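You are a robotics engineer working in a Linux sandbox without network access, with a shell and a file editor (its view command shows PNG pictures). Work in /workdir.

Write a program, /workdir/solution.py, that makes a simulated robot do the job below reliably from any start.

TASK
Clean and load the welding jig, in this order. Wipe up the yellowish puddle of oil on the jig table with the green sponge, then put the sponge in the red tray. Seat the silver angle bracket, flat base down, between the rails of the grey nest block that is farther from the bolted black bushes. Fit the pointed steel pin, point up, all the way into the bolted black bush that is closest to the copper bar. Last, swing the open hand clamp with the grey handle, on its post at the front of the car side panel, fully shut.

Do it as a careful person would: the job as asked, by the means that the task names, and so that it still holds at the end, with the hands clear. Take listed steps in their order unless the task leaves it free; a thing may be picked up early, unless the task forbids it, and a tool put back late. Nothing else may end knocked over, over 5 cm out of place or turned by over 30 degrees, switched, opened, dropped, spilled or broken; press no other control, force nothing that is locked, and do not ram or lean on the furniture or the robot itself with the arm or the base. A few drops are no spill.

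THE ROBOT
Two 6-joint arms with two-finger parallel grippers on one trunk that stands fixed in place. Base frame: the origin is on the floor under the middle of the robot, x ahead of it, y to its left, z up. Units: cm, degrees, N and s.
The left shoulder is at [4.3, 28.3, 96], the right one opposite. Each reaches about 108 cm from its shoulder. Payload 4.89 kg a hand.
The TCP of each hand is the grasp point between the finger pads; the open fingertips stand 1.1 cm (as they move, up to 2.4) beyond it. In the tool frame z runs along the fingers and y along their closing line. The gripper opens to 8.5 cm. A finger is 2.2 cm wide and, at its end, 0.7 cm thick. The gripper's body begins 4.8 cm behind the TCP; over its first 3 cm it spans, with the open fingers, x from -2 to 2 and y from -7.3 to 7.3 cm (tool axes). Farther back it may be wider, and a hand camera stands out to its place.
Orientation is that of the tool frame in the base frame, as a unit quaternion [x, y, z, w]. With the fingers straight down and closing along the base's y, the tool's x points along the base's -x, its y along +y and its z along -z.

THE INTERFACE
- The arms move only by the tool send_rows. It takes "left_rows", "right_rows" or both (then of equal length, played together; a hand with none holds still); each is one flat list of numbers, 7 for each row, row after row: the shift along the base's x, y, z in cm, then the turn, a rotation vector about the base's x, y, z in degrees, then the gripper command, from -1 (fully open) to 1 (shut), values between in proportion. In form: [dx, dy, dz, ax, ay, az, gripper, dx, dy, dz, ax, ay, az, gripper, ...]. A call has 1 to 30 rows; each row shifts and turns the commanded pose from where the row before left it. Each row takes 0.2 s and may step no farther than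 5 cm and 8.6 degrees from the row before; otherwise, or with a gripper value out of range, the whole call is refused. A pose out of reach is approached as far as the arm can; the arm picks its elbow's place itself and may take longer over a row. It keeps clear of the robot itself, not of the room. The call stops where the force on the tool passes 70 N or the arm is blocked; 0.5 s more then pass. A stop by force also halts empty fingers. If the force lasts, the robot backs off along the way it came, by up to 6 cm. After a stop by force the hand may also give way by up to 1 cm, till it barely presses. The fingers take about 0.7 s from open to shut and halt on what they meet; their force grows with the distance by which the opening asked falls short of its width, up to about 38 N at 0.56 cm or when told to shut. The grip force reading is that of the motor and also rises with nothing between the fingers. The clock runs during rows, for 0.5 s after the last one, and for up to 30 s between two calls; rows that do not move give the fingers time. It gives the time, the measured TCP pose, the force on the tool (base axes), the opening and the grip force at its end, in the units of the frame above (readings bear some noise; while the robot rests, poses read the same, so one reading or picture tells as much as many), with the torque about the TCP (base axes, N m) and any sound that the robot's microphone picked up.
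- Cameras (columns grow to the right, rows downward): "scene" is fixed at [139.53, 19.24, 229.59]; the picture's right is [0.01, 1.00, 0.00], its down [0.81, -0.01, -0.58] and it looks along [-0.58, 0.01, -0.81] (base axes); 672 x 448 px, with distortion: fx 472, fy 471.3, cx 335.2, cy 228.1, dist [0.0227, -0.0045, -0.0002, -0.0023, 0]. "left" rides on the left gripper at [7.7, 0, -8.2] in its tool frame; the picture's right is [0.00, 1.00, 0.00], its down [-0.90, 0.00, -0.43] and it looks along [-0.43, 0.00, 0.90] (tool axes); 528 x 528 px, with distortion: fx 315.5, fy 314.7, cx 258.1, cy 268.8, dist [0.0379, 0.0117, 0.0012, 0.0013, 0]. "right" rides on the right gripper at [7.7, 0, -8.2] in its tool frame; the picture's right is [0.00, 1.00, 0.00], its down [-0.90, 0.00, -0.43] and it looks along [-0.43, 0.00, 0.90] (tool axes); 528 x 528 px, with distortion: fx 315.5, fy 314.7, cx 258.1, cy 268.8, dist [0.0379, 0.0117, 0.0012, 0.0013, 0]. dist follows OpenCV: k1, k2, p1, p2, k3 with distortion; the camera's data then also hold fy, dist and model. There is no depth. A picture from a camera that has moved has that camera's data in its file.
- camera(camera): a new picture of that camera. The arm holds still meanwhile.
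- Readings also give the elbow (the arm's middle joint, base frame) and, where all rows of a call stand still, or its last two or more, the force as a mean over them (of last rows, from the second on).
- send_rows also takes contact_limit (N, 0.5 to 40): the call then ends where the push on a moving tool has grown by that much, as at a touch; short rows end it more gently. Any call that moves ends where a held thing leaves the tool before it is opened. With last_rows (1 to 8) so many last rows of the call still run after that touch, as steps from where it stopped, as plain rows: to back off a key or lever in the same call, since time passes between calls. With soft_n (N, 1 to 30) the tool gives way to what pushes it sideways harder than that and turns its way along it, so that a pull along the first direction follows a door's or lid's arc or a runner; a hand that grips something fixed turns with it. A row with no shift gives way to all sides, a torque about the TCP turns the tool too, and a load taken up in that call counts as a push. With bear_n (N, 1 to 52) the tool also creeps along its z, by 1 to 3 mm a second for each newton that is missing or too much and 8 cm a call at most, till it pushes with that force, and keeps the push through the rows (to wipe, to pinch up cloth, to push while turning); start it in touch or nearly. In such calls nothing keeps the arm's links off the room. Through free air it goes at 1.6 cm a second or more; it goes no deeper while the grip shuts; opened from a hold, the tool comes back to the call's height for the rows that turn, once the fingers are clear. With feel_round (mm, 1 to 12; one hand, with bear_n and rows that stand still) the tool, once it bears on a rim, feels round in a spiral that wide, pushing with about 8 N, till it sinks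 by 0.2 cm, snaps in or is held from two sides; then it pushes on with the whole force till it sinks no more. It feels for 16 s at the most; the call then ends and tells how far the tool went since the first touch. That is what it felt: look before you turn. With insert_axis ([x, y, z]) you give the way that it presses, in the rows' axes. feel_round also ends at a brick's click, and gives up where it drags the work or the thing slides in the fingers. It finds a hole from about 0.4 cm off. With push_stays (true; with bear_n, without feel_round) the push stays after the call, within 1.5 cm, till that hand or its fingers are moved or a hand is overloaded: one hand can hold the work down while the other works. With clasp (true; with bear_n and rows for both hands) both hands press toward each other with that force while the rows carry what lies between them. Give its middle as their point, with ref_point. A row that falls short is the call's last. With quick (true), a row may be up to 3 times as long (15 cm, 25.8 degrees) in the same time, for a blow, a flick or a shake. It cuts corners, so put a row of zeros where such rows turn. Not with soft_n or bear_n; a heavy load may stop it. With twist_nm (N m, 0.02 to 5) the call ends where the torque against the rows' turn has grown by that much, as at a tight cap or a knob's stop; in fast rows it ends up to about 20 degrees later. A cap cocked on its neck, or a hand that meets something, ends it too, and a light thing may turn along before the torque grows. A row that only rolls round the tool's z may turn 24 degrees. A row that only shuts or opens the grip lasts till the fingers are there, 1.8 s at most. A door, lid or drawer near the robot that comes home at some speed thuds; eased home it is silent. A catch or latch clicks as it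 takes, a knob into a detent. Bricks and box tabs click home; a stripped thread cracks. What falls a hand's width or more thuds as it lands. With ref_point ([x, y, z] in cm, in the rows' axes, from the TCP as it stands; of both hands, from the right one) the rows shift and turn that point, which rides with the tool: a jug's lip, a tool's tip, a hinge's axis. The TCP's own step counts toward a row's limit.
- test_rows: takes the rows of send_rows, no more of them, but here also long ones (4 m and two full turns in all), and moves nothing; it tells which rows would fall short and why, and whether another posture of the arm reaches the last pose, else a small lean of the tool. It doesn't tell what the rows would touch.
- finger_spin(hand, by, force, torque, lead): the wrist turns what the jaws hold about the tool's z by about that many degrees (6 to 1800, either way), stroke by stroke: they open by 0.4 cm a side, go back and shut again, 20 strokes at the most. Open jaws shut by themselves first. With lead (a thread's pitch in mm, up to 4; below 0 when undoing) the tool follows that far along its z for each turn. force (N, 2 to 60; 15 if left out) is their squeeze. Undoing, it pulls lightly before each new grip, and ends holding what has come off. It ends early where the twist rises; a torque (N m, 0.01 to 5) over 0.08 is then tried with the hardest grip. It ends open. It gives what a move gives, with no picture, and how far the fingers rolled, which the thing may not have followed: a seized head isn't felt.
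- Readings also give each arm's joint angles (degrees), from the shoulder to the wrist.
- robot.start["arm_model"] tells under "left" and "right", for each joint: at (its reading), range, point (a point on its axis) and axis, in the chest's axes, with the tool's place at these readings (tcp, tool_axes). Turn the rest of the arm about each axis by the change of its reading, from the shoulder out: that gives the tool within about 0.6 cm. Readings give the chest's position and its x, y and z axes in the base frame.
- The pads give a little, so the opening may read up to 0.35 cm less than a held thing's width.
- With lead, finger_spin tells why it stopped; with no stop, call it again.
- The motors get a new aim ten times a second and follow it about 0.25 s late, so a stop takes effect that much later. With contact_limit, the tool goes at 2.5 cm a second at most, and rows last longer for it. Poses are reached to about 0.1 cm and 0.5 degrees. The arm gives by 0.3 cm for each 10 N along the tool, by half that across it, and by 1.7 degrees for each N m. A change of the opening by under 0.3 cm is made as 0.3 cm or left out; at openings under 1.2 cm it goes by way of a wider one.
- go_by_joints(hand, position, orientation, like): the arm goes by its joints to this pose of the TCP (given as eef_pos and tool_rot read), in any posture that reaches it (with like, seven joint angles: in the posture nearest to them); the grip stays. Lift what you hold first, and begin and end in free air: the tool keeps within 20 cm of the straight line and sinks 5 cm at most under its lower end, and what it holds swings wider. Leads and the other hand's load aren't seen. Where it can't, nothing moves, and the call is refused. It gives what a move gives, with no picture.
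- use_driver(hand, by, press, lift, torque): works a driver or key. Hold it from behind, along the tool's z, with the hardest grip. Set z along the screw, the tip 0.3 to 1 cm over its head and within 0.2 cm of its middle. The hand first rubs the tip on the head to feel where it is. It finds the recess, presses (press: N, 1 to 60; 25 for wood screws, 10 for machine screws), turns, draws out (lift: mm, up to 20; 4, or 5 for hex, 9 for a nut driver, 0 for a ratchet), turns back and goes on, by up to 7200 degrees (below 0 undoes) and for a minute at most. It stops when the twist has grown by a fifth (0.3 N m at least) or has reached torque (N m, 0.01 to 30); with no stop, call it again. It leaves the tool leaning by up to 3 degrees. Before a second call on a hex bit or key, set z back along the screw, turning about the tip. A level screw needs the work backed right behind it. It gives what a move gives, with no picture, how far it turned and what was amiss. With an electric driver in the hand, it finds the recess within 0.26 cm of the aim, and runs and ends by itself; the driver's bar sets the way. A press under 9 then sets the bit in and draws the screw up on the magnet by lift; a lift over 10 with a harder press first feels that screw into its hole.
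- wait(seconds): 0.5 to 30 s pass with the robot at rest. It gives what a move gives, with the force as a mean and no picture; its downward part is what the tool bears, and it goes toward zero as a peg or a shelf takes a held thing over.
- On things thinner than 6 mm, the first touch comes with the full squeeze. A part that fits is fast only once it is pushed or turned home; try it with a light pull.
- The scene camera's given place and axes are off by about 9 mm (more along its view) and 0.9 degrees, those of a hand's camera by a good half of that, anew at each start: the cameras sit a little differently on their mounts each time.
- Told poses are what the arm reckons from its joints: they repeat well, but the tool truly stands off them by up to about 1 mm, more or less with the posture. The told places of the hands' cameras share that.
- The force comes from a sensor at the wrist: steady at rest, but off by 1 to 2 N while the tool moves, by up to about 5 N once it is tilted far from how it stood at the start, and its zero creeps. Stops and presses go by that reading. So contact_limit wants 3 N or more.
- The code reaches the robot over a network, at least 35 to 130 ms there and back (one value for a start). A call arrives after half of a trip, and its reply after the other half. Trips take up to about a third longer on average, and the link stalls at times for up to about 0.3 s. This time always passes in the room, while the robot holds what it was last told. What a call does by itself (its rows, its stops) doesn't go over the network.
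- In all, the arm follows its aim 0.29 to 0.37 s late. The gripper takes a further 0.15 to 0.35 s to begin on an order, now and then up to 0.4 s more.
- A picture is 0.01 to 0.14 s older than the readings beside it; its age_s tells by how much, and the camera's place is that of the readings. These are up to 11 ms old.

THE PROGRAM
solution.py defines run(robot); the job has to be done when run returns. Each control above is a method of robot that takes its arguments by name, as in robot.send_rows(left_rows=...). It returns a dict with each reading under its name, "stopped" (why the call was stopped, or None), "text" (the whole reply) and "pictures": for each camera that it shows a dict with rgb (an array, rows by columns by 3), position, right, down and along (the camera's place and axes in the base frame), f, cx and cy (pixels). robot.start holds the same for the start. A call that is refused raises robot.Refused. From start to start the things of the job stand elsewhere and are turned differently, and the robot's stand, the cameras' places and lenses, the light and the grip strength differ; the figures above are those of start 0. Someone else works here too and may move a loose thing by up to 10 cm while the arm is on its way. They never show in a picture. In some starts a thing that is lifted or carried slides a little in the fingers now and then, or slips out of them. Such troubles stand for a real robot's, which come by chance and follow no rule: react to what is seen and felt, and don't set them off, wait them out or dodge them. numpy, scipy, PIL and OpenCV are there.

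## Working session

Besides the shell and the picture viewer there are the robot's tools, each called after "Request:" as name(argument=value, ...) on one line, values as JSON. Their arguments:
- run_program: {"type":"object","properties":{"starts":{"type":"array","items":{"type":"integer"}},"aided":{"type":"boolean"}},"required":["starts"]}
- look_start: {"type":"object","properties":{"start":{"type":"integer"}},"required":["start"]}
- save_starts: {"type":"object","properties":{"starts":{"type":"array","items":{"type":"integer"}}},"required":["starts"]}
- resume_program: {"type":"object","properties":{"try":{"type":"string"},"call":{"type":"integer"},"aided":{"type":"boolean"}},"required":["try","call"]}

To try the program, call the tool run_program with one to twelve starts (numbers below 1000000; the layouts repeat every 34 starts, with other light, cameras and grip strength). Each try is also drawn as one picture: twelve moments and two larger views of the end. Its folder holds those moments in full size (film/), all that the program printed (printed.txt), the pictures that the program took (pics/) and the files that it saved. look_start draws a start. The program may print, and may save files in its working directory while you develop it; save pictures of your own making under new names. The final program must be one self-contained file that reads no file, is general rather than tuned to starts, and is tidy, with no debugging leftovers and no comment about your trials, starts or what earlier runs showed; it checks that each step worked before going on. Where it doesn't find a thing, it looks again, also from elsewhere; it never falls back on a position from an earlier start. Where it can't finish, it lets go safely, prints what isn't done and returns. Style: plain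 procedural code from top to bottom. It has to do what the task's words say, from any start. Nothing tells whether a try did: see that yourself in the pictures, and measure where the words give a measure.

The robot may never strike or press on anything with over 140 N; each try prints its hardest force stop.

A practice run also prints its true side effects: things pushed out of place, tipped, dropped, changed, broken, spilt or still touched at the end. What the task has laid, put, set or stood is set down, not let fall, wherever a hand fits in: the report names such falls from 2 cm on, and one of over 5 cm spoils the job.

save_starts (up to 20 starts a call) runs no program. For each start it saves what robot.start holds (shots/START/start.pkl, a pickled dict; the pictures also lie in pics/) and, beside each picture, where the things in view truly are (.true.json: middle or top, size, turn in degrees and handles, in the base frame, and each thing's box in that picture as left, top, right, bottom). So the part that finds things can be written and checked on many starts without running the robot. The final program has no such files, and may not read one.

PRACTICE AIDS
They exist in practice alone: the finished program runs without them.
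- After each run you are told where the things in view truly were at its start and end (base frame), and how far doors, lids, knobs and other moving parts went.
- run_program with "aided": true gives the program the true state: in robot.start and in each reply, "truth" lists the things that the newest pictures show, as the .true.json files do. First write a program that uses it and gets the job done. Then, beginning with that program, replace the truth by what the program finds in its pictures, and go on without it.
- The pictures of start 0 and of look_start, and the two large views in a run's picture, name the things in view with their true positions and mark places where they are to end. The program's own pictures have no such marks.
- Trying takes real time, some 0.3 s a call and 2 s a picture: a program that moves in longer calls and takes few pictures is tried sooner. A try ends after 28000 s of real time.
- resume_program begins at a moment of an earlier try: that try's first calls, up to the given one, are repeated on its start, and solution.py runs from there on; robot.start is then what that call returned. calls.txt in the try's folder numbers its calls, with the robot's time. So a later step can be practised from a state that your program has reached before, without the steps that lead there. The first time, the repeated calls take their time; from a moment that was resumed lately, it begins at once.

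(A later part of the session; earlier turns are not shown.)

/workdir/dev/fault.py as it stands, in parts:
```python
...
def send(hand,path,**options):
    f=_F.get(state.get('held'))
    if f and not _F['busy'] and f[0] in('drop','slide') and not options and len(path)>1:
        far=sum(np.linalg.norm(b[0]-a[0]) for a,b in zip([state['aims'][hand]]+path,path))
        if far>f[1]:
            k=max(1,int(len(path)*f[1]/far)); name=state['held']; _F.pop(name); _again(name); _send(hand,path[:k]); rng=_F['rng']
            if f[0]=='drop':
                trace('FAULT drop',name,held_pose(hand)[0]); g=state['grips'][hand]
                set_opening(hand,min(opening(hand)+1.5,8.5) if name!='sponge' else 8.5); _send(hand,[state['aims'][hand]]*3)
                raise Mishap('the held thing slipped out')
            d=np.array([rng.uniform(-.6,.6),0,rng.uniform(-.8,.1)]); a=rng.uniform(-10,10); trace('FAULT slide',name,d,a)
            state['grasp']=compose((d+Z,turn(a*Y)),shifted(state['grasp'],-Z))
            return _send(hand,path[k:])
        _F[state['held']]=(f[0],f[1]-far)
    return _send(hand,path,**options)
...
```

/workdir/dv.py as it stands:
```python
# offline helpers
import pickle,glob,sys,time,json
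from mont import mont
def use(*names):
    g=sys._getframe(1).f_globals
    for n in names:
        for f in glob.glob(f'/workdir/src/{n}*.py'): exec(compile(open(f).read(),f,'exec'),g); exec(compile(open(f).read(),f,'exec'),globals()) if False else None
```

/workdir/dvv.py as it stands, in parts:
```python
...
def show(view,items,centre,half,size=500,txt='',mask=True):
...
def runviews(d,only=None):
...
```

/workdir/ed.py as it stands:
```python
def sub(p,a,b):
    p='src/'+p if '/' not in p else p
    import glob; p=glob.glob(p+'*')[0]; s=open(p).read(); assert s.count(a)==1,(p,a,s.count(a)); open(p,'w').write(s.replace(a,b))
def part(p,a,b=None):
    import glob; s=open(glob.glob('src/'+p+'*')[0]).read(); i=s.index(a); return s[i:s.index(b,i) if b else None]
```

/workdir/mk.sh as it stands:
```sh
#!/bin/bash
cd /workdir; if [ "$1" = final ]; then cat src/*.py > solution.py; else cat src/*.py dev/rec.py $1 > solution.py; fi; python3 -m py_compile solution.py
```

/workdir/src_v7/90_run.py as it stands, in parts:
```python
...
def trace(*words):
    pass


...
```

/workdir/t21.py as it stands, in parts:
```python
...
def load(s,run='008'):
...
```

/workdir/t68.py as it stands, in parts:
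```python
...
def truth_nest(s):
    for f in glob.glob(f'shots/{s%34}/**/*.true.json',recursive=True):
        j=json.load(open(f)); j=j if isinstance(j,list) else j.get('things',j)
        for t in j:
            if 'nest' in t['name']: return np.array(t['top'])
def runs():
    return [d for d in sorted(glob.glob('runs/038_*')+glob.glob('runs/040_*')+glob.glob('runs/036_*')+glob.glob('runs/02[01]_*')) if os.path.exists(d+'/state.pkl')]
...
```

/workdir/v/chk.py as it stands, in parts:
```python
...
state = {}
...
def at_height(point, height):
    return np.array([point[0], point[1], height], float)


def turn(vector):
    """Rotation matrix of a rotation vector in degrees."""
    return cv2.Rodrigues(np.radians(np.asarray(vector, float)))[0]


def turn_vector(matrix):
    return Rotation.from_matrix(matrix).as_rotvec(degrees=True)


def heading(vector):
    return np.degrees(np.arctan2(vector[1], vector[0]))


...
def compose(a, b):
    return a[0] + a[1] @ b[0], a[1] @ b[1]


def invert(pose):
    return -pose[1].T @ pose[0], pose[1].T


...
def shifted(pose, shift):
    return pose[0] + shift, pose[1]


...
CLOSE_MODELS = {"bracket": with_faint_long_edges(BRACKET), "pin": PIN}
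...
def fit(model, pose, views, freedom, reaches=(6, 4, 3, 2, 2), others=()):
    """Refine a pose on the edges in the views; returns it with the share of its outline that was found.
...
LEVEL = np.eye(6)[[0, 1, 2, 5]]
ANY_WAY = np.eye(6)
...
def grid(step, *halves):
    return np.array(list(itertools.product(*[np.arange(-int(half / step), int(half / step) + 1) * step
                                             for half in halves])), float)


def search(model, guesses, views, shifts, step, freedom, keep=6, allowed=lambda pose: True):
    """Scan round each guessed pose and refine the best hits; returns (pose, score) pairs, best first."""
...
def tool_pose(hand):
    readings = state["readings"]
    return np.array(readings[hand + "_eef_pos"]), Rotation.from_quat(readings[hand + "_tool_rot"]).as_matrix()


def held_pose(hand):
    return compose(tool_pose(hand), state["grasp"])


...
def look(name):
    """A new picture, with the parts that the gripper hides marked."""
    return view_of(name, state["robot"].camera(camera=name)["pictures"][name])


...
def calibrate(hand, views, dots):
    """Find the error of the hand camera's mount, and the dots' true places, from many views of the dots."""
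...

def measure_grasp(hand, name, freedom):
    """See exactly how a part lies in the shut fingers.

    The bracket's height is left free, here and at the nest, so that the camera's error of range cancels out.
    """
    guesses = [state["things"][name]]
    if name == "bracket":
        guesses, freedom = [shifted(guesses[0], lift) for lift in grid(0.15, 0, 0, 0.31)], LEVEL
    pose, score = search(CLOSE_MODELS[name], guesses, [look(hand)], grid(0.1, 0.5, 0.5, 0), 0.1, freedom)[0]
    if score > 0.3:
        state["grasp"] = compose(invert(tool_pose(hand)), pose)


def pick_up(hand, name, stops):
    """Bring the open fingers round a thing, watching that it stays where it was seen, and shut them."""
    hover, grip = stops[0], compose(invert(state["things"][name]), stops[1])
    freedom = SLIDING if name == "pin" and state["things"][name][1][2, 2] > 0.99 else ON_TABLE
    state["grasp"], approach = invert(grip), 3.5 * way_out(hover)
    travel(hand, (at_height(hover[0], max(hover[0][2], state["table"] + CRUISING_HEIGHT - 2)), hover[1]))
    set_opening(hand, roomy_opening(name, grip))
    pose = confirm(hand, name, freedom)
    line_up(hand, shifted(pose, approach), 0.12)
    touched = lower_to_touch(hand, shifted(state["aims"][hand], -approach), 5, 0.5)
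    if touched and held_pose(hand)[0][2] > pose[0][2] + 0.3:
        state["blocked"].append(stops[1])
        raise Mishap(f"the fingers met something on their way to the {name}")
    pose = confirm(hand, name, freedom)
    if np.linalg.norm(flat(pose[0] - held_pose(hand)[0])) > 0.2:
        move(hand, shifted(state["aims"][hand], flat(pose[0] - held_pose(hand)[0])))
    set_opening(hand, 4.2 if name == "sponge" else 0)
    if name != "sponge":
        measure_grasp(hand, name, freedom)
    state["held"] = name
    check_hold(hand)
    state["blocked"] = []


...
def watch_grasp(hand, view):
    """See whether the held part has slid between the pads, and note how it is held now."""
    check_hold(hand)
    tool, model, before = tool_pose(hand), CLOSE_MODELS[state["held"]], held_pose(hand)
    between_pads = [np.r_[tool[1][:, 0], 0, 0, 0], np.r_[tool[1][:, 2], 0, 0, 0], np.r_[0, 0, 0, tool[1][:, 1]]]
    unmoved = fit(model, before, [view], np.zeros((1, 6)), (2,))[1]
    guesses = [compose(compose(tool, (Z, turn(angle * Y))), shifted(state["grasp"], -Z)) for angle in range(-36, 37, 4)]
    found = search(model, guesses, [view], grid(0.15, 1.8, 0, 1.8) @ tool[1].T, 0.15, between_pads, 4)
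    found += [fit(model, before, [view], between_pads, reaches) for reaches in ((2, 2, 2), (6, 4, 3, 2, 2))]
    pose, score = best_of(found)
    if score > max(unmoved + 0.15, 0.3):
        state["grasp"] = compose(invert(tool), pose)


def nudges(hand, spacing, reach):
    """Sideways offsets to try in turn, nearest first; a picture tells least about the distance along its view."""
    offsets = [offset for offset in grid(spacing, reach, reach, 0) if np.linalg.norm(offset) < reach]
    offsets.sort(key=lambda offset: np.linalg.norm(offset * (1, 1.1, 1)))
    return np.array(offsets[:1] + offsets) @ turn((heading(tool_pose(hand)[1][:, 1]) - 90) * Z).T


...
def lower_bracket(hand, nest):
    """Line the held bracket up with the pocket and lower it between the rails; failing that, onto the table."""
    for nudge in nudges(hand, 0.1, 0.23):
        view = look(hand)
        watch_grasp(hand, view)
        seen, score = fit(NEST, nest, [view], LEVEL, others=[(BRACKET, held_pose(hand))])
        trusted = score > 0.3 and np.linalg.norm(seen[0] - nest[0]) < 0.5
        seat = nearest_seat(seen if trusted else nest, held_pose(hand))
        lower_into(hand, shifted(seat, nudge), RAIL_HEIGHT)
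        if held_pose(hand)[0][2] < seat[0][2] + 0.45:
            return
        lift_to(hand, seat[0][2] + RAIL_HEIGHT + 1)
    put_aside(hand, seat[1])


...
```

```bash
cd /workdir && for s in 3415 3463 102; do echo == $s; sed -n '/SEATED 0/,/SEATED 1/p' runs/042_start$s/out.txt | grep -v "lined up" | sed 's/  */ /g' | cut -c1-130 | sed -n '5,27p'; done; echo; sed -n '/SEATED 1/,/SEATED 2/p' runs/042_start3433/out.txt | grep -v "lined up" | sed 's/  */ /g' | cut -c1-130 | sed -n '5,20p'; head -30 runs/042_start3466/out.txt | sed 's/  */ /g' | cut -c1-130 | tail -20
```

```text
== 3415
[106] TRUTH seen gusset bracket [68.9 -5. 72.8] 113.0 0
[106] locate bracket [68.81 -4.85 71.05] 0.69
[107] way bracket True lean 15.01 15.0 yaw 22.86 45.03 8.0 50.48
[110] still bracket [-0.03 -0.05 0. ] 0.65
[113] still bracket [-0.1 0.07 0. ] 0.6
[116] gripped [-0.26 0.26 0.17] 0.65
[120] truth held [-0.28 -0.41 0.3 ] yaw 135.0 tilt 0 est yaw 135.0 tilt 0.3
[120] in hand bracket 0.3 0.52 [-0.61 0. 0.78] [-0. 1.46 0. ]
[120] nest 0.6 [ 0.01 -0.04 -0.03] [ 0. 0. -0.01]
[125] down bracket 0.84
[127] truth held [ 0.38 -0.35 -0.47] yaw 135.0 tilt 1 est yaw 134.9 tilt 0.4
[127] in hand bracket 0.47 0.57 [ 0.48 0. -1.07] [ 0. -5.49 0. ]
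[127] nest 0.58 [ 0.02 0.01 -0.04] [0. 0. 0.12]
[131] down bracket 0.84
[133] truth held [ 0.34 -0.39 -0.51] yaw 136.0 tilt 1 est yaw 135.3 tilt 0.3
[133] in hand bracket 0.51 0.56 [ 0.46 0. -1.1 ] [-0. -5.68 -0. ]
[133] nest 0.56 [ 0.02 -0.01 -0.03] [0. 0. 0.07]
[136] down bracket 0.82
[138] truth held [ 0.35 -0.37 -0.46] yaw 135.0 tilt 1 est yaw 134.9 tilt 0.4
[138] in hand bracket 0.44 0.57 [ 0.44 -0. -0.99] [-0. -5.18 -0. ]
[138] nest 0.52 [ 0.04 -0.03 -0.05] [0. 0. 0.11]
[142] down bracket 0.86
[144] truth held [ 0.42 -0.4 -0.47] yaw 136.0 tilt 1 est yaw 135.3 tilt 0.2
== 3463
[117] TRUTH seen gusset bracket [71.8 4.5 72.8] 143.0 0
[117] locate bracket [71.87 4.49 71.08] 0.65
[118] way bracket True lean 15.29 15.0 yaw -127.45 44.94 8.0 19.4
[121] still bracket [ 0.01 -0.01 0. ] 0.66
[126] still bracket [-0.02 -0. 0. ] 0.56
[128] gripped [ 0.13 -0.02 0.09] 0.67
[132] truth held [-0.05 -0.01 0.2 ] yaw -45.0 tilt 1 est yaw -45.4 tilt 0.2
[132] in hand bracket 0.23 0.41 [-0.19 -0. 0.28] [ 0. -0.89 0. ]
[132] nest 0.61 [-0. 0.03 0.12] [0. 0. 0.21]
[139] down bracket 1.02
[141] truth held [ 0.16 0.01 -0.04] yaw -45.0 tilt 1 est yaw -45.0 tilt 0.2
[141] in hand bracket 0.44 0.44 [ 0.03 0. -0.01] [0. 0.35 0. ]
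[141] nest 0.64 [0. 0.03 0.14] [0. 0. 0.1]
[146] down bracket 0.99
[148] truth held [ 0.22 -0.01 -0.08] yaw -45.0 tilt 1 est yaw -45.0 tilt 0.2
[148] in hand bracket 0.43 0.44 [ 0.03 -0. -0.04] [-0. 0.41 -0. ]
[148] nest 0.66 [0.02 0.04 0.13] [0. 0. 0.17]
[152] down bracket 1.02
[154] truth held [ 0.16 -0.01 -0.08] yaw -45.0 tilt 1 est yaw -45.0 tilt 0.2
[154] in hand bracket 0.43 0.43 [ 0.02 0. -0.01] [-0. 0.19 -0. ]
[154] nest 0.68 [0.02 0.04 0.12] [0. 0. 0.16]
[164] down bracket 1.02
[166] truth held [ 0.17 0.01 -0.03] yaw -45.0 tilt 1 est yaw -45.0 tilt 0.2
== 102
[103] TRUTH seen gusset bracket [57.5 5.6 72.8] 150.0 0
[103] locate bracket [57.6 5.55 70.97] 0.64
[104] way bracket True lean 15.14 15.0 yaw -120.15 44.86 8.0 20.46
[107] still bracket [-0.03 0. 0. ] 0.6
[111] still bracket [ 0.01 -0.12 0. ] 0.44
[114] gripped [0.15 0.13 0.12] 0.6
[118] truth held [ 0. -0.02 0.07] yaw -45.0 tilt 0 est yaw -45.5 tilt 0.1
[118] in hand bracket 0.27 0.45 [ 0.08 -0. -0.18] [-0. 0.64 -0. ]
[118] nest 0.53 [0.04 0.03 0.12] [0. 0. 0.14]
[123] down bracket 1.33
[125] truth held [-0.08 -0. 0.26] yaw -45.0 tilt 1 est yaw -45.1 tilt 0.1
[125] in hand bracket 0.31 0.44 [ 0.01 -0. -0.09] [0. 0.87 0. ]
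[125] nest 0.58 [0.02 0.02 0.13] [0. 0. 0.23]
[129] down bracket 1.31
[131] truth held [-0.05 -0.04 0.3 ] yaw -45.0 tilt 1 est yaw -45.1 tilt 0.1
[131] in hand bracket 0.4 0.43 [ 0.05 -0. -0.03] [-0. 0.46 -0. ]
[131] nest 0.59 [0.03 0.04 0.12] [0. 0. 0.15]
[137] down bracket 1.33
[139] truth held [-0.08 0.02 0.29] yaw -45.0 tilt 1 est yaw -45.1 tilt 0.1
[139] in hand bracket 0.31 0.44 [ 0.06 0. -0.11] [-0. 1. -0.]
[139] nest 0.58 [0.01 0.02 0.13] [0. 0. 0.15]
[146] down bracket 1.31
[148] truth held [-0.12 0.03 0.31] yaw -44.0 tilt 1 est yaw -44.6 tilt 0.1

[153] TRUTH seen gusset bracket [72.7 1. 72.8] 53.0 0
[153] locate bracket [72.74 0.96 70.96] 0.64
[154] way bracket True lean 15.06 15.0 yaw 142.86 44.94 8.0 36.73
[157] still bracket [-0.07 -0. 0. ] 0.72
[161] still bracket [ 0.05 -0.01 0. ] 0.72
[163] gripped [0.04 0.03 0. ] 0.75
[167] truth held [-0.11 -0.06 0.05] yaw -45.0 tilt 0 est yaw -44.8 tilt 0.1
[167] in hand bracket 0.23 0.43 [ 0.17 0. -0.24] [ 0. -0.06 0. ]
[167] nest 0.7 [0.01 0. 0. ] [0. 0. 0.19]
[175] down bracket 1.41
[177] truth held [-0.21 -0.05 0.18] yaw -45.0 tilt 0 est yaw -44.8 tilt 0.0
[177] in hand bracket 0.33 0.46 [ 0. -0. 0.1] [0. 0.53 0. ]
[177] nest 0.64 [ 0.03 0.01 -0.02] [0. 0. 0.22]
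[181] down bracket 1.45
[183] truth held [-0.27 -0.01 0.17] yaw -45.0 tilt 0 est yaw -44.8 tilt 0.0
[183] in hand bracket 0.38 0.51 [-0.1 -0. 0.16] [ 0. -0.18 0. ]
[33] recognise tray poses_by_colour 1069 0.68 [39.63 29.78 72.63] 0
[36] locate sponge [64.42 -9.14 71.13] 0.81
[37] way sponge True lean 0.0 0.0 yaw -44.92 -45.05 6.6 54.02
[40] still sponge [ 0.01 -0.06 0. ] 0.86
[43] lined up 2 [0.04 0.01 0. ] 0.47
[45] still sponge [ 0.02 -0.03 0. ] 0.78
[50] TRUTH moved scouring sponge [39.3 29.6 76. ] [39.3 29.7 73. ] None None
[55] recognise tray poses_by_colour 1194 0.7 [39.62 29.8 72.63] 0
[55] sponge in tray [4.86 3.41 3. ]
[58] locate bracket [75.03 1.41 71.13] 0.62
[59] way bracket True lean 15.0 15.0 yaw 44.6 44.8 8.0 36.32
[62] still bracket [ 0.02 -0.01 0. ] 0.68
[64] lined up 1 [0.04 0.02 0. ] 0.13
[66] still bracket [-0.02 0.02 0. ] 0.69
[68] gripped [-0.02 -0. -0.02] 0.71
[72] truth held [0.12 0.03 0.15] yaw -45.0 tilt 0 est yaw -44.9 tilt 0.4
[72] in hand bracket 0.61 0.62 [-0. 0. 0.04] [0. 0.27 0. ]
[72] nest 0.67 [ 0.02 -0.07 -0.01] [0. 0. 0.27]
[75] lined up 2 [ 0.02 -0.01 0. ] 0.01
[76] down bracket 0.02
```

```bash
cd /workdir && cat > t67.py <<'E'
exec(open('t21.py').read().split("if __name__")[0])
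rows=[]
for s,g,n in ((102,114,118),(3433,163,167),(3415,116,120)):
    d=f'runs/042_start{s}'
    st=pickle.load(open(d+'/state.pkl','rb')); state['mounts']=st['mounts']; state['table']=st['table']
    V=runviews(d,{g,n}); M=CLOSE_MODELS['bracket']; v=V[0]; t=v['truth']['gusset bracket']
    for w in V:
        c=compose(invert(w['tool']),w['told']); print('cam in tool',np.round(c[0],3),turn_vector(c[1]),w['opening'])
    G=[(at_height(t['centre'],st['table']+k),turn(t['yaw']*Z)) for k in(-.3,-.15,0,.15,.3)]
    pose,sc=search(M,G,[v],grid(.1,.5,.5,0),.1,LEVEL)[0]; gr=compose(invert(v['tool']),pose); print('grasp',gr[0],sc)
    ims=[show(v,[(M,pose)],pose[0]+Z,150,600,mask=False)]
    v=V[1]; P=compose(v['tool'],gr); ims.append(show(v,[(M,P)],P[0]+Z,150,600,mask=False))
    p,sc=fit(M,P,[v],ANY_WAY); print('any way',(p[0]-P[0])@v['tool'][1],turn_vector(p[1]@P[1].T)@v['tool'][1],sc)
    rows.append(np.hstack(ims)[100:500])
cv2.imwrite('v/a.png',np.vstack(rows)[...,::-1])
E
python3 t67.py
```

```text
cam in tool [ 7.67  0.06 -8.21] [-19.94 -19.89  88.4 ] 8.01
cam in tool [ 7.68  0.01 -8.19] [-20.08 -20.1   88.4 ] 8.01
grasp [1.89 0.08 2.6 ] 0.5937535976341622
any way [-0.03 -0.07 -0.01] [-0.03 -0.91 -0.27] 0.6719160245156128
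cam in tool [ 7.7   0.03 -8.22] [-20.07 -19.96  88.36] 8.01
cam in tool [ 7.71 -0.07 -8.21] [-20.04 -19.97  88.34] 8.01
grasp [1.69 0.03 2.67] 0.7532466158920355
any way [ 0.01 -0.1   0.02] [-0.07  0.21 -0.  ] 0.6866524717867479
cam in tool [ 7.73  0.05 -8.2 ] [-20.1  -19.93  88.52] 8.0
cam in tool [ 7.66  0.05 -8.21] [-19.99 -19.97  88.46] 8.0
grasp [-0.89  0.14  3.55] 0.637891928665881
any way [-0.03 -0.01 -0.03] [ 0.21  0.04 -0.23] 0.7170074679085182
```

View /workdir/v/a.png

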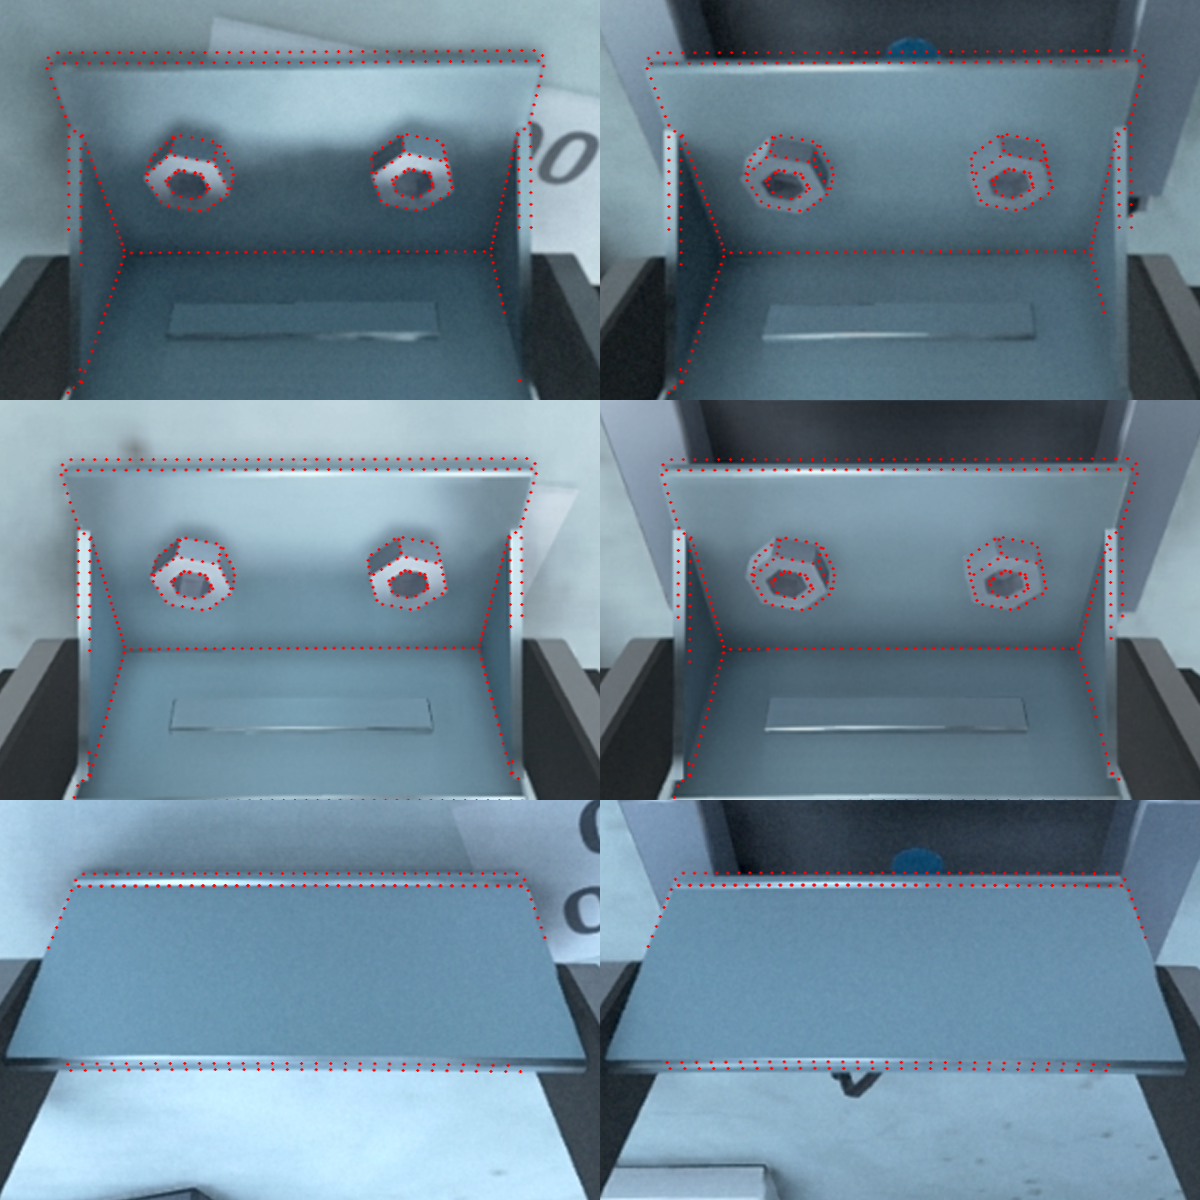

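```bash
cd /workdir && cat > t72.py <<'E'
exec(open('t21.py').read().split("if __name__")[0])
d='runs/042_start3433'; log=pickle.load(open(d+'/log.pkl','rb'))
print({k:(v if k!='pictures' else {a:b for a,b in v['right'].items()}) for k,v in log[167][2].items() if k!='truth'})
last=None
for i,(n,k,r) in enumerate(log):
    if n=='send_rows': last=r; nrows=len(k['right_rows'])//7 if 'right_rows' in k else 0
    if n=='camera' and 140<i<240 and k['camera']=='right':
        p=r['pictures']['right']; C=(np.array(p['position']),np.array([p['right'],p['down'],p['along']]).T)
        T=(np.array(last['right_eef_pos']),Rotation.from_quat(last['right_tool_rot']).as_matrix()); c=compose(invert(T),C)
        nxt=[x[2] for x in log[i:] if x[0]=='send_rows'][0]
        print(i,nrows,c[0],turn_vector(c[1]),'age',p.get('age_s'))
E
python3 t72.py
```

```text
{'stopped': None, 'text': 'taken', 'taken': '', 'pictures': {'position': array([61.99, 17.9 , 85.32]), 'right': array([-0.71,  0.71,  0.  ]), 'down': array([0.54, 0.54, 0.65]), 'along': array([ 0.45,  0.46, -0.76]), 'f': 315.5, 'cx': 258.1, 'cy': 268.8, 'fy': 314.7, 'dist': array([0.04, 0.01, 0.  , 0.  , 0.  ]), 'model': 'radial', 'age_s': 0.029}}
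141 8 [ 7.71 -0.04 -8.23] [-19.98 -19.93  88.27] age 0.023
143 1 [ 7.71 -0.04 -8.23] [-20.02 -19.93  88.27] age 0.046
153 16 [ 7.7  -0.03 -8.2 ] [-20.05 -20.01  88.24] age 0.054
157 1 [ 7.67  0.06 -8.21] [-20.07 -19.95  88.37] age 0.054
161 7 [ 7.7   0.03 -8.21] [-20.07 -19.95  88.36] age 0.038
163 1 [ 7.7   0.03 -8.22] [-20.07 -19.96  88.36] age 0.049
167 17 [ 7.71 -0.07 -8.21] [-20.04 -19.97  88.34] age 0.029
177 1 [ 7.76 -0.04 -8.21] [-20.03 -19.92  88.27] age 0.049
183 1 [ 7.72 -0.03 -8.21] [-20.04 -19.93  88.27] age 0.045
190 1 [ 7.73 -0.06 -8.21] [-20.   -19.95  88.38] age 0.027
197 1 [ 7.7  -0.05 -8.22] [-20.   -19.91  88.3 ] age 0.022
204 1 [ 7.73 -0.03 -8.23] [-19.98 -19.94  88.25] age 0.027
214 1 [ 7.73 -0.01 -8.21] [-19.96 -20.09  88.32] age 0.054
229 1 [ 7.72 -0.03 -8.23] [-19.87 -19.96  88.34] age 0.039
237 1 [ 7.72 -0.02 -8.24] [-19.9  -19.96  88.34] age 0.032
```

```bash
cd /workdir && cat > t73.py <<'E'
exec(open('t68.py').read().split("if __name__=='__main__':\n  out")[0])
out=[]
for d in runs()[::1]:
    st=pickle.load(open(d+'/state.pkl','rb')); state['table']=st['table']; state['held']=None
    V=[v for v in runviews(d,set(range(0,22))) if v['name']=='right']; T=truth_nest(int(d.split('start')[1])); row=[]
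    rigid=compose(invert(V[0]['tool']),V[0]['told']); V=V[1:]
    for mode in (0,1):
        if mode:
            for v in V: v['told']=compose(v['tool'],rigid)
        state['mounts']={'right':np.zeros(6)}
        dots,n,e=calibrate('right',V,np.array([p[0]+.05*Z for p in st['fixedposes'][1:3]]))
        row+=[*(dots[0]-T-.05*Z),np.linalg.norm(dots[0]-dots[1])-40,e]
    out.append(row+list(rigid[0]))
np.set_printoptions(precision=3); print(np.mean(out,0),np.std(out,0),sep='\n')
E
python3 t73.py
```

```text
Traceback (most recent call last):
  File "/workdir/t73.py", line 5, in <module>
    V=[v for v in runviews(d,set(range(0,22))) if v['name']=='right']; T=truth_nest(int(d.split('start')[1])); row=[]
                  ~~~~~~~~^^^^^^^^^^^^^^^^^^^^
  File "<string>", line 32, in runviews
  File "/workdir/src/30_arm.py", line 220, in view_of
    cover_gripper(view, tool_pose(name), opening(name))
    ~~~~~~~~~~~~~^^^^^^^^^^^^^^^^^^^^^^^^^^^^^^^^^^^^^^
  File "/workdir/src/20_vision.py", line 78, in cover_gripper
    cover(view, corners @ tool[1].T + tool[0])
    ~~~~~^^^^^^^^^^^^^^^^^^^^^^^^^^^^^^^^^^^^^
  File "/workdir/src/20_vision.py", line 64, in cover
    outline = cv2.convexHull(project(view, corners).round().astype(np.int32))
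                             ~~~~~~~^^^^^^^^^^^^^^^
  File "/workdir/src/20_vision.py", line 28, in project
    eye, axes = camera_pose(view, mount)
                ~~~~~~~~~~~^^^^^^^^^^^^^
  File "/workdir/src/20_vision.py", line 23, in camera_pose
    mount = state["mounts"][view["name"]] if mount is None else mount
            ~~~~~~~~~~~~~~~^^^^^^^^^^^^^^
KeyError: 'left'
```

```bash
cd /workdir && sed -i "s/state\['mounts'\]={'right':np.zeros(6)}/state['mounts']={k:np.zeros(6) for k in('left','right','scene')}/" t73.py && python3 t73.py
```

```text
[-0.004  0.011  0.026  0.029  0.01   0.    -0.01  -0.015 -0.008  0.012  7.696  0.002 -8.198]
[0.07  0.072 0.098 0.028 0.004 0.069 0.064 0.134 0.04  0.004 0.062 0.037 0.06 ]
```

```bash
cd /workdir && python3 - <<'E'
from ed import *
sub('60',part('60','def measure_grasp','def pick_up('),'''def view_axes(hand):
    """Level axes with y along the fingers' closing line."""
    return turn((heading(tool_pose(hand)[1][:, 1]) - 90) * Z)


def note_grasp(hand, view, pose):
    """Keep a held part's pose against the tool and against the camera, whose told places differ a little."""
    state["grasp"] = compose(invert(tool_pose(hand)), pose)
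    state["grasp in view"] = compose(invert(view["told"]), pose)


def measure_grasp(hand, name, freedom):
    """See exactly how a part lies in the shut fingers, which have drawn it to their middle.

    The bracket's height is left free, here and at the nest, so that the camera's error of range cancels out.
    """
    view, before, axes = look(hand), state["things"][name], view_axes(hand)
    centred = shifted(before, axes[:, 1] * (axes[:, 1] @ (held_pose(hand)[0] - before[0])))
    lifts, freedom = (grid(0.15, 0, 0, 0.31), LEVEL) if name == "bracket" else (np.zeros((1, 3)), freedom)
    pose, score = search(CLOSE_MODELS[name], [shifted(centred, lift) for lift in lifts], [view],
                         grid(0.1, 0.5, 0.2, 0) @ axes.T, 0.1, freedom)[0]
    trace("gripped", (pose[0] - centred[0]) @ axes, score)
    note_grasp(hand, view, pose if score > 0.3 else centred)


''')
sub('60','''    tool, model, before = tool_pose(hand), CLOSE_MODELS[state["held"]], held_pose(hand)
''','''    tool, model, before = tool_pose(hand), CLOSE_MODELS[state["held"]], compose(view["told"], state["grasp in view"])
    note_grasp(hand, view, before)
''')
sub('60','''        state["grasp"] = compose(invert(tool), pose)
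''','''        note_grasp(hand, view, pose)
''')
sub('60','''@ turn((heading(tool_pose(hand)[1][:, 1]) - 90) * Z).T''','@ view_axes(hand).T')
sub('75','seat[0][2] + 0.45','seat[0][2] + 0.4')
s=open('dev/fault.py').read()
s=s.replace("""            state['grasp']=compose((d+Z,turn(a*Y)),shifted(state['grasp'],-Z))
""","""            g0=state['grasp']; state['grasp']=compose((d+Z,turn(a*Y)),shifted(g0,-Z))
            if name!='sponge': state['grasp in view']=compose(state['grasp in view'],compose(invert(g0),state['grasp']))
""")
open('dev/fault.py','w').write(s)
E
python3 final.py v/chk.py; sed -n '/^def pick_up/,/^def carry/p;/^def watch_grasp/,/^def lower_into/p' src/60_handle.py; for f in runs/038*/out.txt runs/036*/out.txt; do awk '/way /{p=($3=="pin")} p&&/gripped/{print FILENAME,$0}' $f; done | sed 's/  */ /g' | head -30; grep -h "in hand pin" runs/038*/out.txt | awk '{print $5,$6}' | sort | head -8
```

```text
lines 1955 long []
def pick_up(hand, name, stops):
    """Bring the open fingers round a thing, watching that it stays where it was seen, and shut them."""
    hover, grip = stops[0], compose(invert(state["things"][name]), stops[1])
    freedom = SLIDING if name == "pin" and state["things"][name][1][2, 2] > 0.99 else ON_TABLE
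    state["grasp"], approach = invert(grip), 3.5 * way_out(hover)
    travel(hand, (at_height(hover[0], max(hover[0][2], state["table"] + CRUISING_HEIGHT - 2)), hover[1]))
    set_opening(hand, roomy_opening(name, grip))
    pose = confirm(hand, name, freedom)
    line_up(hand, shifted(pose, approach), 0.12)
    touched = lower_to_touch(hand, shifted(state["aims"][hand], -approach), 5, 0.5)
    if touched and held_pose(hand)[0][2] > pose[0][2] + 0.3:
        state["blocked"].append(stops[1])
        raise Mishap(f"the fingers met something on their way to the {name}")
    pose = confirm(hand, name, freedom)
    if np.linalg.norm(flat(pose[0] - held_pose(hand)[0])) > 0.2:
        move(hand, shifted(state["aims"][hand], flat(pose[0] - held_pose(hand)[0])))
    set_opening(hand, 4.2 if name == "sponge" else 0)
    if name != "sponge":
        measure_grasp(hand, name, freedom)
    state["held"] = name
    check_hold(hand)
    state["blocked"] = []


def carry(hand, *goals, short=0.0):
def watch_grasp(hand, view):
    """See whether the held part has slid between the pads, and note how it is held now."""
    check_hold(hand)
    tool, model, before = tool_pose(hand), CLOSE_MODELS[state["held"]], compose(view["told"], state["grasp in view"])
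    note_grasp(hand, view, before)
    between_pads = [np.r_[tool[1][:, 0], 0, 0, 0], np.r_[tool[1][:, 2], 0, 0, 0], np.r_[0, 0, 0, tool[1][:, 1]]]
    unmoved = fit(model, before, [view], np.zeros((1, 6)), (2,))[1]
    guesses = [compose(compose(tool, (Z, turn(angle * Y))), shifted(state["grasp"], -Z)) for angle in range(-36, 37, 4)]
    found = search(model, guesses, [view], grid(0.15, 1.8, 0, 1.8) @ tool[1].T, 0.15, between_pads, 4)
    found += [fit(model, before, [view], between_pads, reaches) for reaches in ((2, 2, 2), (6, 4, 3, 2, 2))]
    pose, score = best_of(found)
    trace("in hand", state["held"], unmoved, score, (pose[0] - before[0]) @ tool[1], turn_vector(pose[1] @ before[1].T) @ tool[1])
    if score > max(unmoved + 0.15, 0.3):
        note_grasp(hand, view, pose)


def nudges(hand, spacing, reach):
    """Sideways offsets to try in turn, nearest first; a picture tells least about the distance along its view."""
    offsets = [offset for offset in grid(spacing, reach, reach, 0) if np.linalg.norm(offset) < reach]
    offsets.sort(key=lambda offset: np.linalg.norm(offset * (1, 1.1, 1)))
    return np.array(offsets[:1] + offsets) @ view_axes(hand).T


def lower_into(hand, seat, depth):
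runs/038_start3415/out.txt [124] gripped [ 0.09 -0.04 0. ]
runs/038_start3424/out.txt [153] gripped [ 0.09 -0.03 0. ]
runs/038_start3427/out.txt [123] gripped [ 0.04 -0.02 0. ]
runs/038_start3432/out.txt [116] gripped [-0.02 -0.12 0. ]
runs/038_start3433/out.txt [124] gripped [-0.01 -0.04 0. ]
runs/038_start3436/out.txt [120] gripped [ 0.08 -0.03 0. ]
runs/038_start3441/out.txt [125] gripped [ 0.19 -0.1 0. ]
runs/038_start3455/out.txt [160] gripped [ 0.09 -0.04 0. ]
runs/038_start3460/out.txt [136] gripped [-0.19 0.11 0. ]
runs/038_start3463/out.txt [112] gripped [ 0.01 -0. 0. ]
runs/038_start3463/out.txt [138] gripped [-0.1 -0.14 0. ]
runs/038_start3463/out.txt [164] gripped [-0.11 -0.02 0. ]
runs/038_start3463/out.txt [186] gripped [-0. -0.02 0. ]
runs/038_start3466/out.txt [126] gripped [-0.01 0. 0. ]
runs/036_start136/out.txt [219] gripped [ 0.04 -0.01 0. ]
runs/036_start136/out.txt [242] gripped [ 0.01 -0.01 0. ]
runs/036_start136/out.txt [279] gripped [ 0.01 -0.03 0. ]
runs/036_start136/out.txt [301] gripped [0. 0.01 0. ]
runs/036_start139/out.txt [224] gripped [-0.05 0.03 0. ]
runs/036_start151/out.txt [214] gripped [ 0.1 -0.04 0. ]
runs/036_start151/out.txt [239] gripped [-0.02 -0.03 0. ]
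runs/036_start151/out.txt [260] gripped [0.02 0.02 0. ]
runs/036_start160/out.txt [190] gripped [ 0.03 -0.01 0. ]
runs/036_start160/out.txt [217] gripped [0.06 0.02 0. ]
runs/036_start160/out.txt [247] gripped [0.06 0.04 0. ]
runs/036_start160/out.txt [276] gripped [ 0.11 -0.02 0. ]
runs/036_start160/out.txt [298] gripped [-0. -0.04 0. ]
runs/036_start164/out.txt [204] gripped [0.02 0.13 0. ]
runs/036_start165/out.txt [137] gripped [0.01 0. 0. ]
runs/036_start168/out.txt [156] gripped [0.07 0.17 0. ]
0.31 0.54
0.35 0.39
0.37 0.6
0.38 0.56
0.48 0.58
0.49 0.53
0.57 0.71
0.57 0.72
```

```bash
cd /workdir && ls && ls src && wc -l src/*.py && ./mk.sh dev/brkloop.py && cat dev/brkloop.py
```

```text
__pycache__
chk.py
dev
dv.py
dvv.py
e1.py
e2.py
e3.py
e4.py
e5.py
e6.py
e7.py
e8.py
e9.py
ed.py
final.py
lg.sh
ls1.py
m1.npy
mk.sh
mkexp.py
mkres.py
mont.py
ms.py
off.py
pics
replay.py
runs
shots
sm.sh
solution.py
src
src_v1
src_v2
src_v3
src_v4
src_v5
src_v6
src_v7
start0
t1.py
t10.py
t11.py
t12.py
t13.py
t14.py
t15.py
t16.py
t17.py
t18.py
t19.py
t2.py
t20.py
t21.py
t22.py
t23.py
t24.py
t25.py
t26.py
t27.py
t28.py
t29.py
t3.py
t30.py
t31.py
t32.py
t33.py
t34.py
t35.py
t36.py
t37.py
t4.py
t40.py
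t41.py
t42.py
t43.py
t44.py
t45.py
t46.py
t47.py
t48.py
t49.py
t5.py
t50.py
t51.py
t52.py
t53.py
t54.py
t55.py
t56.py
t57.py
t58.py
t59.py
t6.py
t60.py
t61.py
t62.py
t63.py
t64.py
t65.py
t66.py
t67.py
t68.py
t69.py
t7.py
t70.py
t71.py
t72.py
t73.py
t8.py
t9.py
v
vw.py
00_head.py
10_models.py
11_things.py
20_vision.py
21_colour.py
22_scan.py
30_arm.py
40_survey.py
50_find.py
60_handle.py
65_grips.py
70_wipe.py
75_parts.py
80_clamp.py
90_run.py
  107 src/00_head.py
   55 src/10_models.py
   79 src/11_things.py
  165 src/20_vision.py
   74 src/21_colour.py
   53 src/22_scan.py
  259 src/30_arm.py
  160 src/40_survey.py
  198 src/50_find.py
  239 src/60_handle.py
  135 src/65_grips.py
  154 src/70_wipe.py
  114 src/75_parts.py
  132 src/80_clamp.py
   61 src/90_run.py
 1985 total

def _run(robot):
    begin(robot); rng=np.random.default_rng(int(robot.start['pictures']['scene']['rgb'].astype(np.int64).sum()))
    fv={name: view_of(name, picture) for name, picture in robot.start["pictures"].items()}
    hand,nest,bush,views=survey(list(fv.values())); keep_clear_of(spot_clamp(fv["scene"], (HANDLE_OPEN,)))
    puddle=find_puddle(hand,views); state["free places"]=[at_height(state["things"]["sponge"][0], state["table"]), puddle.mean(axis=0)]
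    stow_sponge(hand); home=state['things']['bracket']
    for k in range(4):
        twice(seat_bracket,hand,nest); trace('SEATED',k)
        if k==3: break
        pose=state['things']['bracket']; pose=nearest_seat(nest,pose); state['things']['bracket']=pose
        for _ in range(200):
            g=(at_height(home[0],state['table'])+rng.uniform(0,10)*direction(rng.uniform(0,360)),turn((heading(home[1][:,0])+(180,90,0)[k]+rng.uniform(-30,30))*Z))
            if gap_to(neighbours('bracket'),placed(BRACKET['points'],g)).min()<.8: continue
            stops=choose_way(hand,'bracket',pose,[g])
            if stops: break
        try:
            look_at(hand,nest[0],25,state['back']); pick_up(hand,'bracket',stops)
            if k==2: put_aside(hand,pose[1]); let_go(hand); trace('ASIDE',state['things']['bracket'][0])
            else: carry(hand,g); set_down(hand)
        except Mishap as e: trace('mishap in harness',e); start_anew(hand)
```

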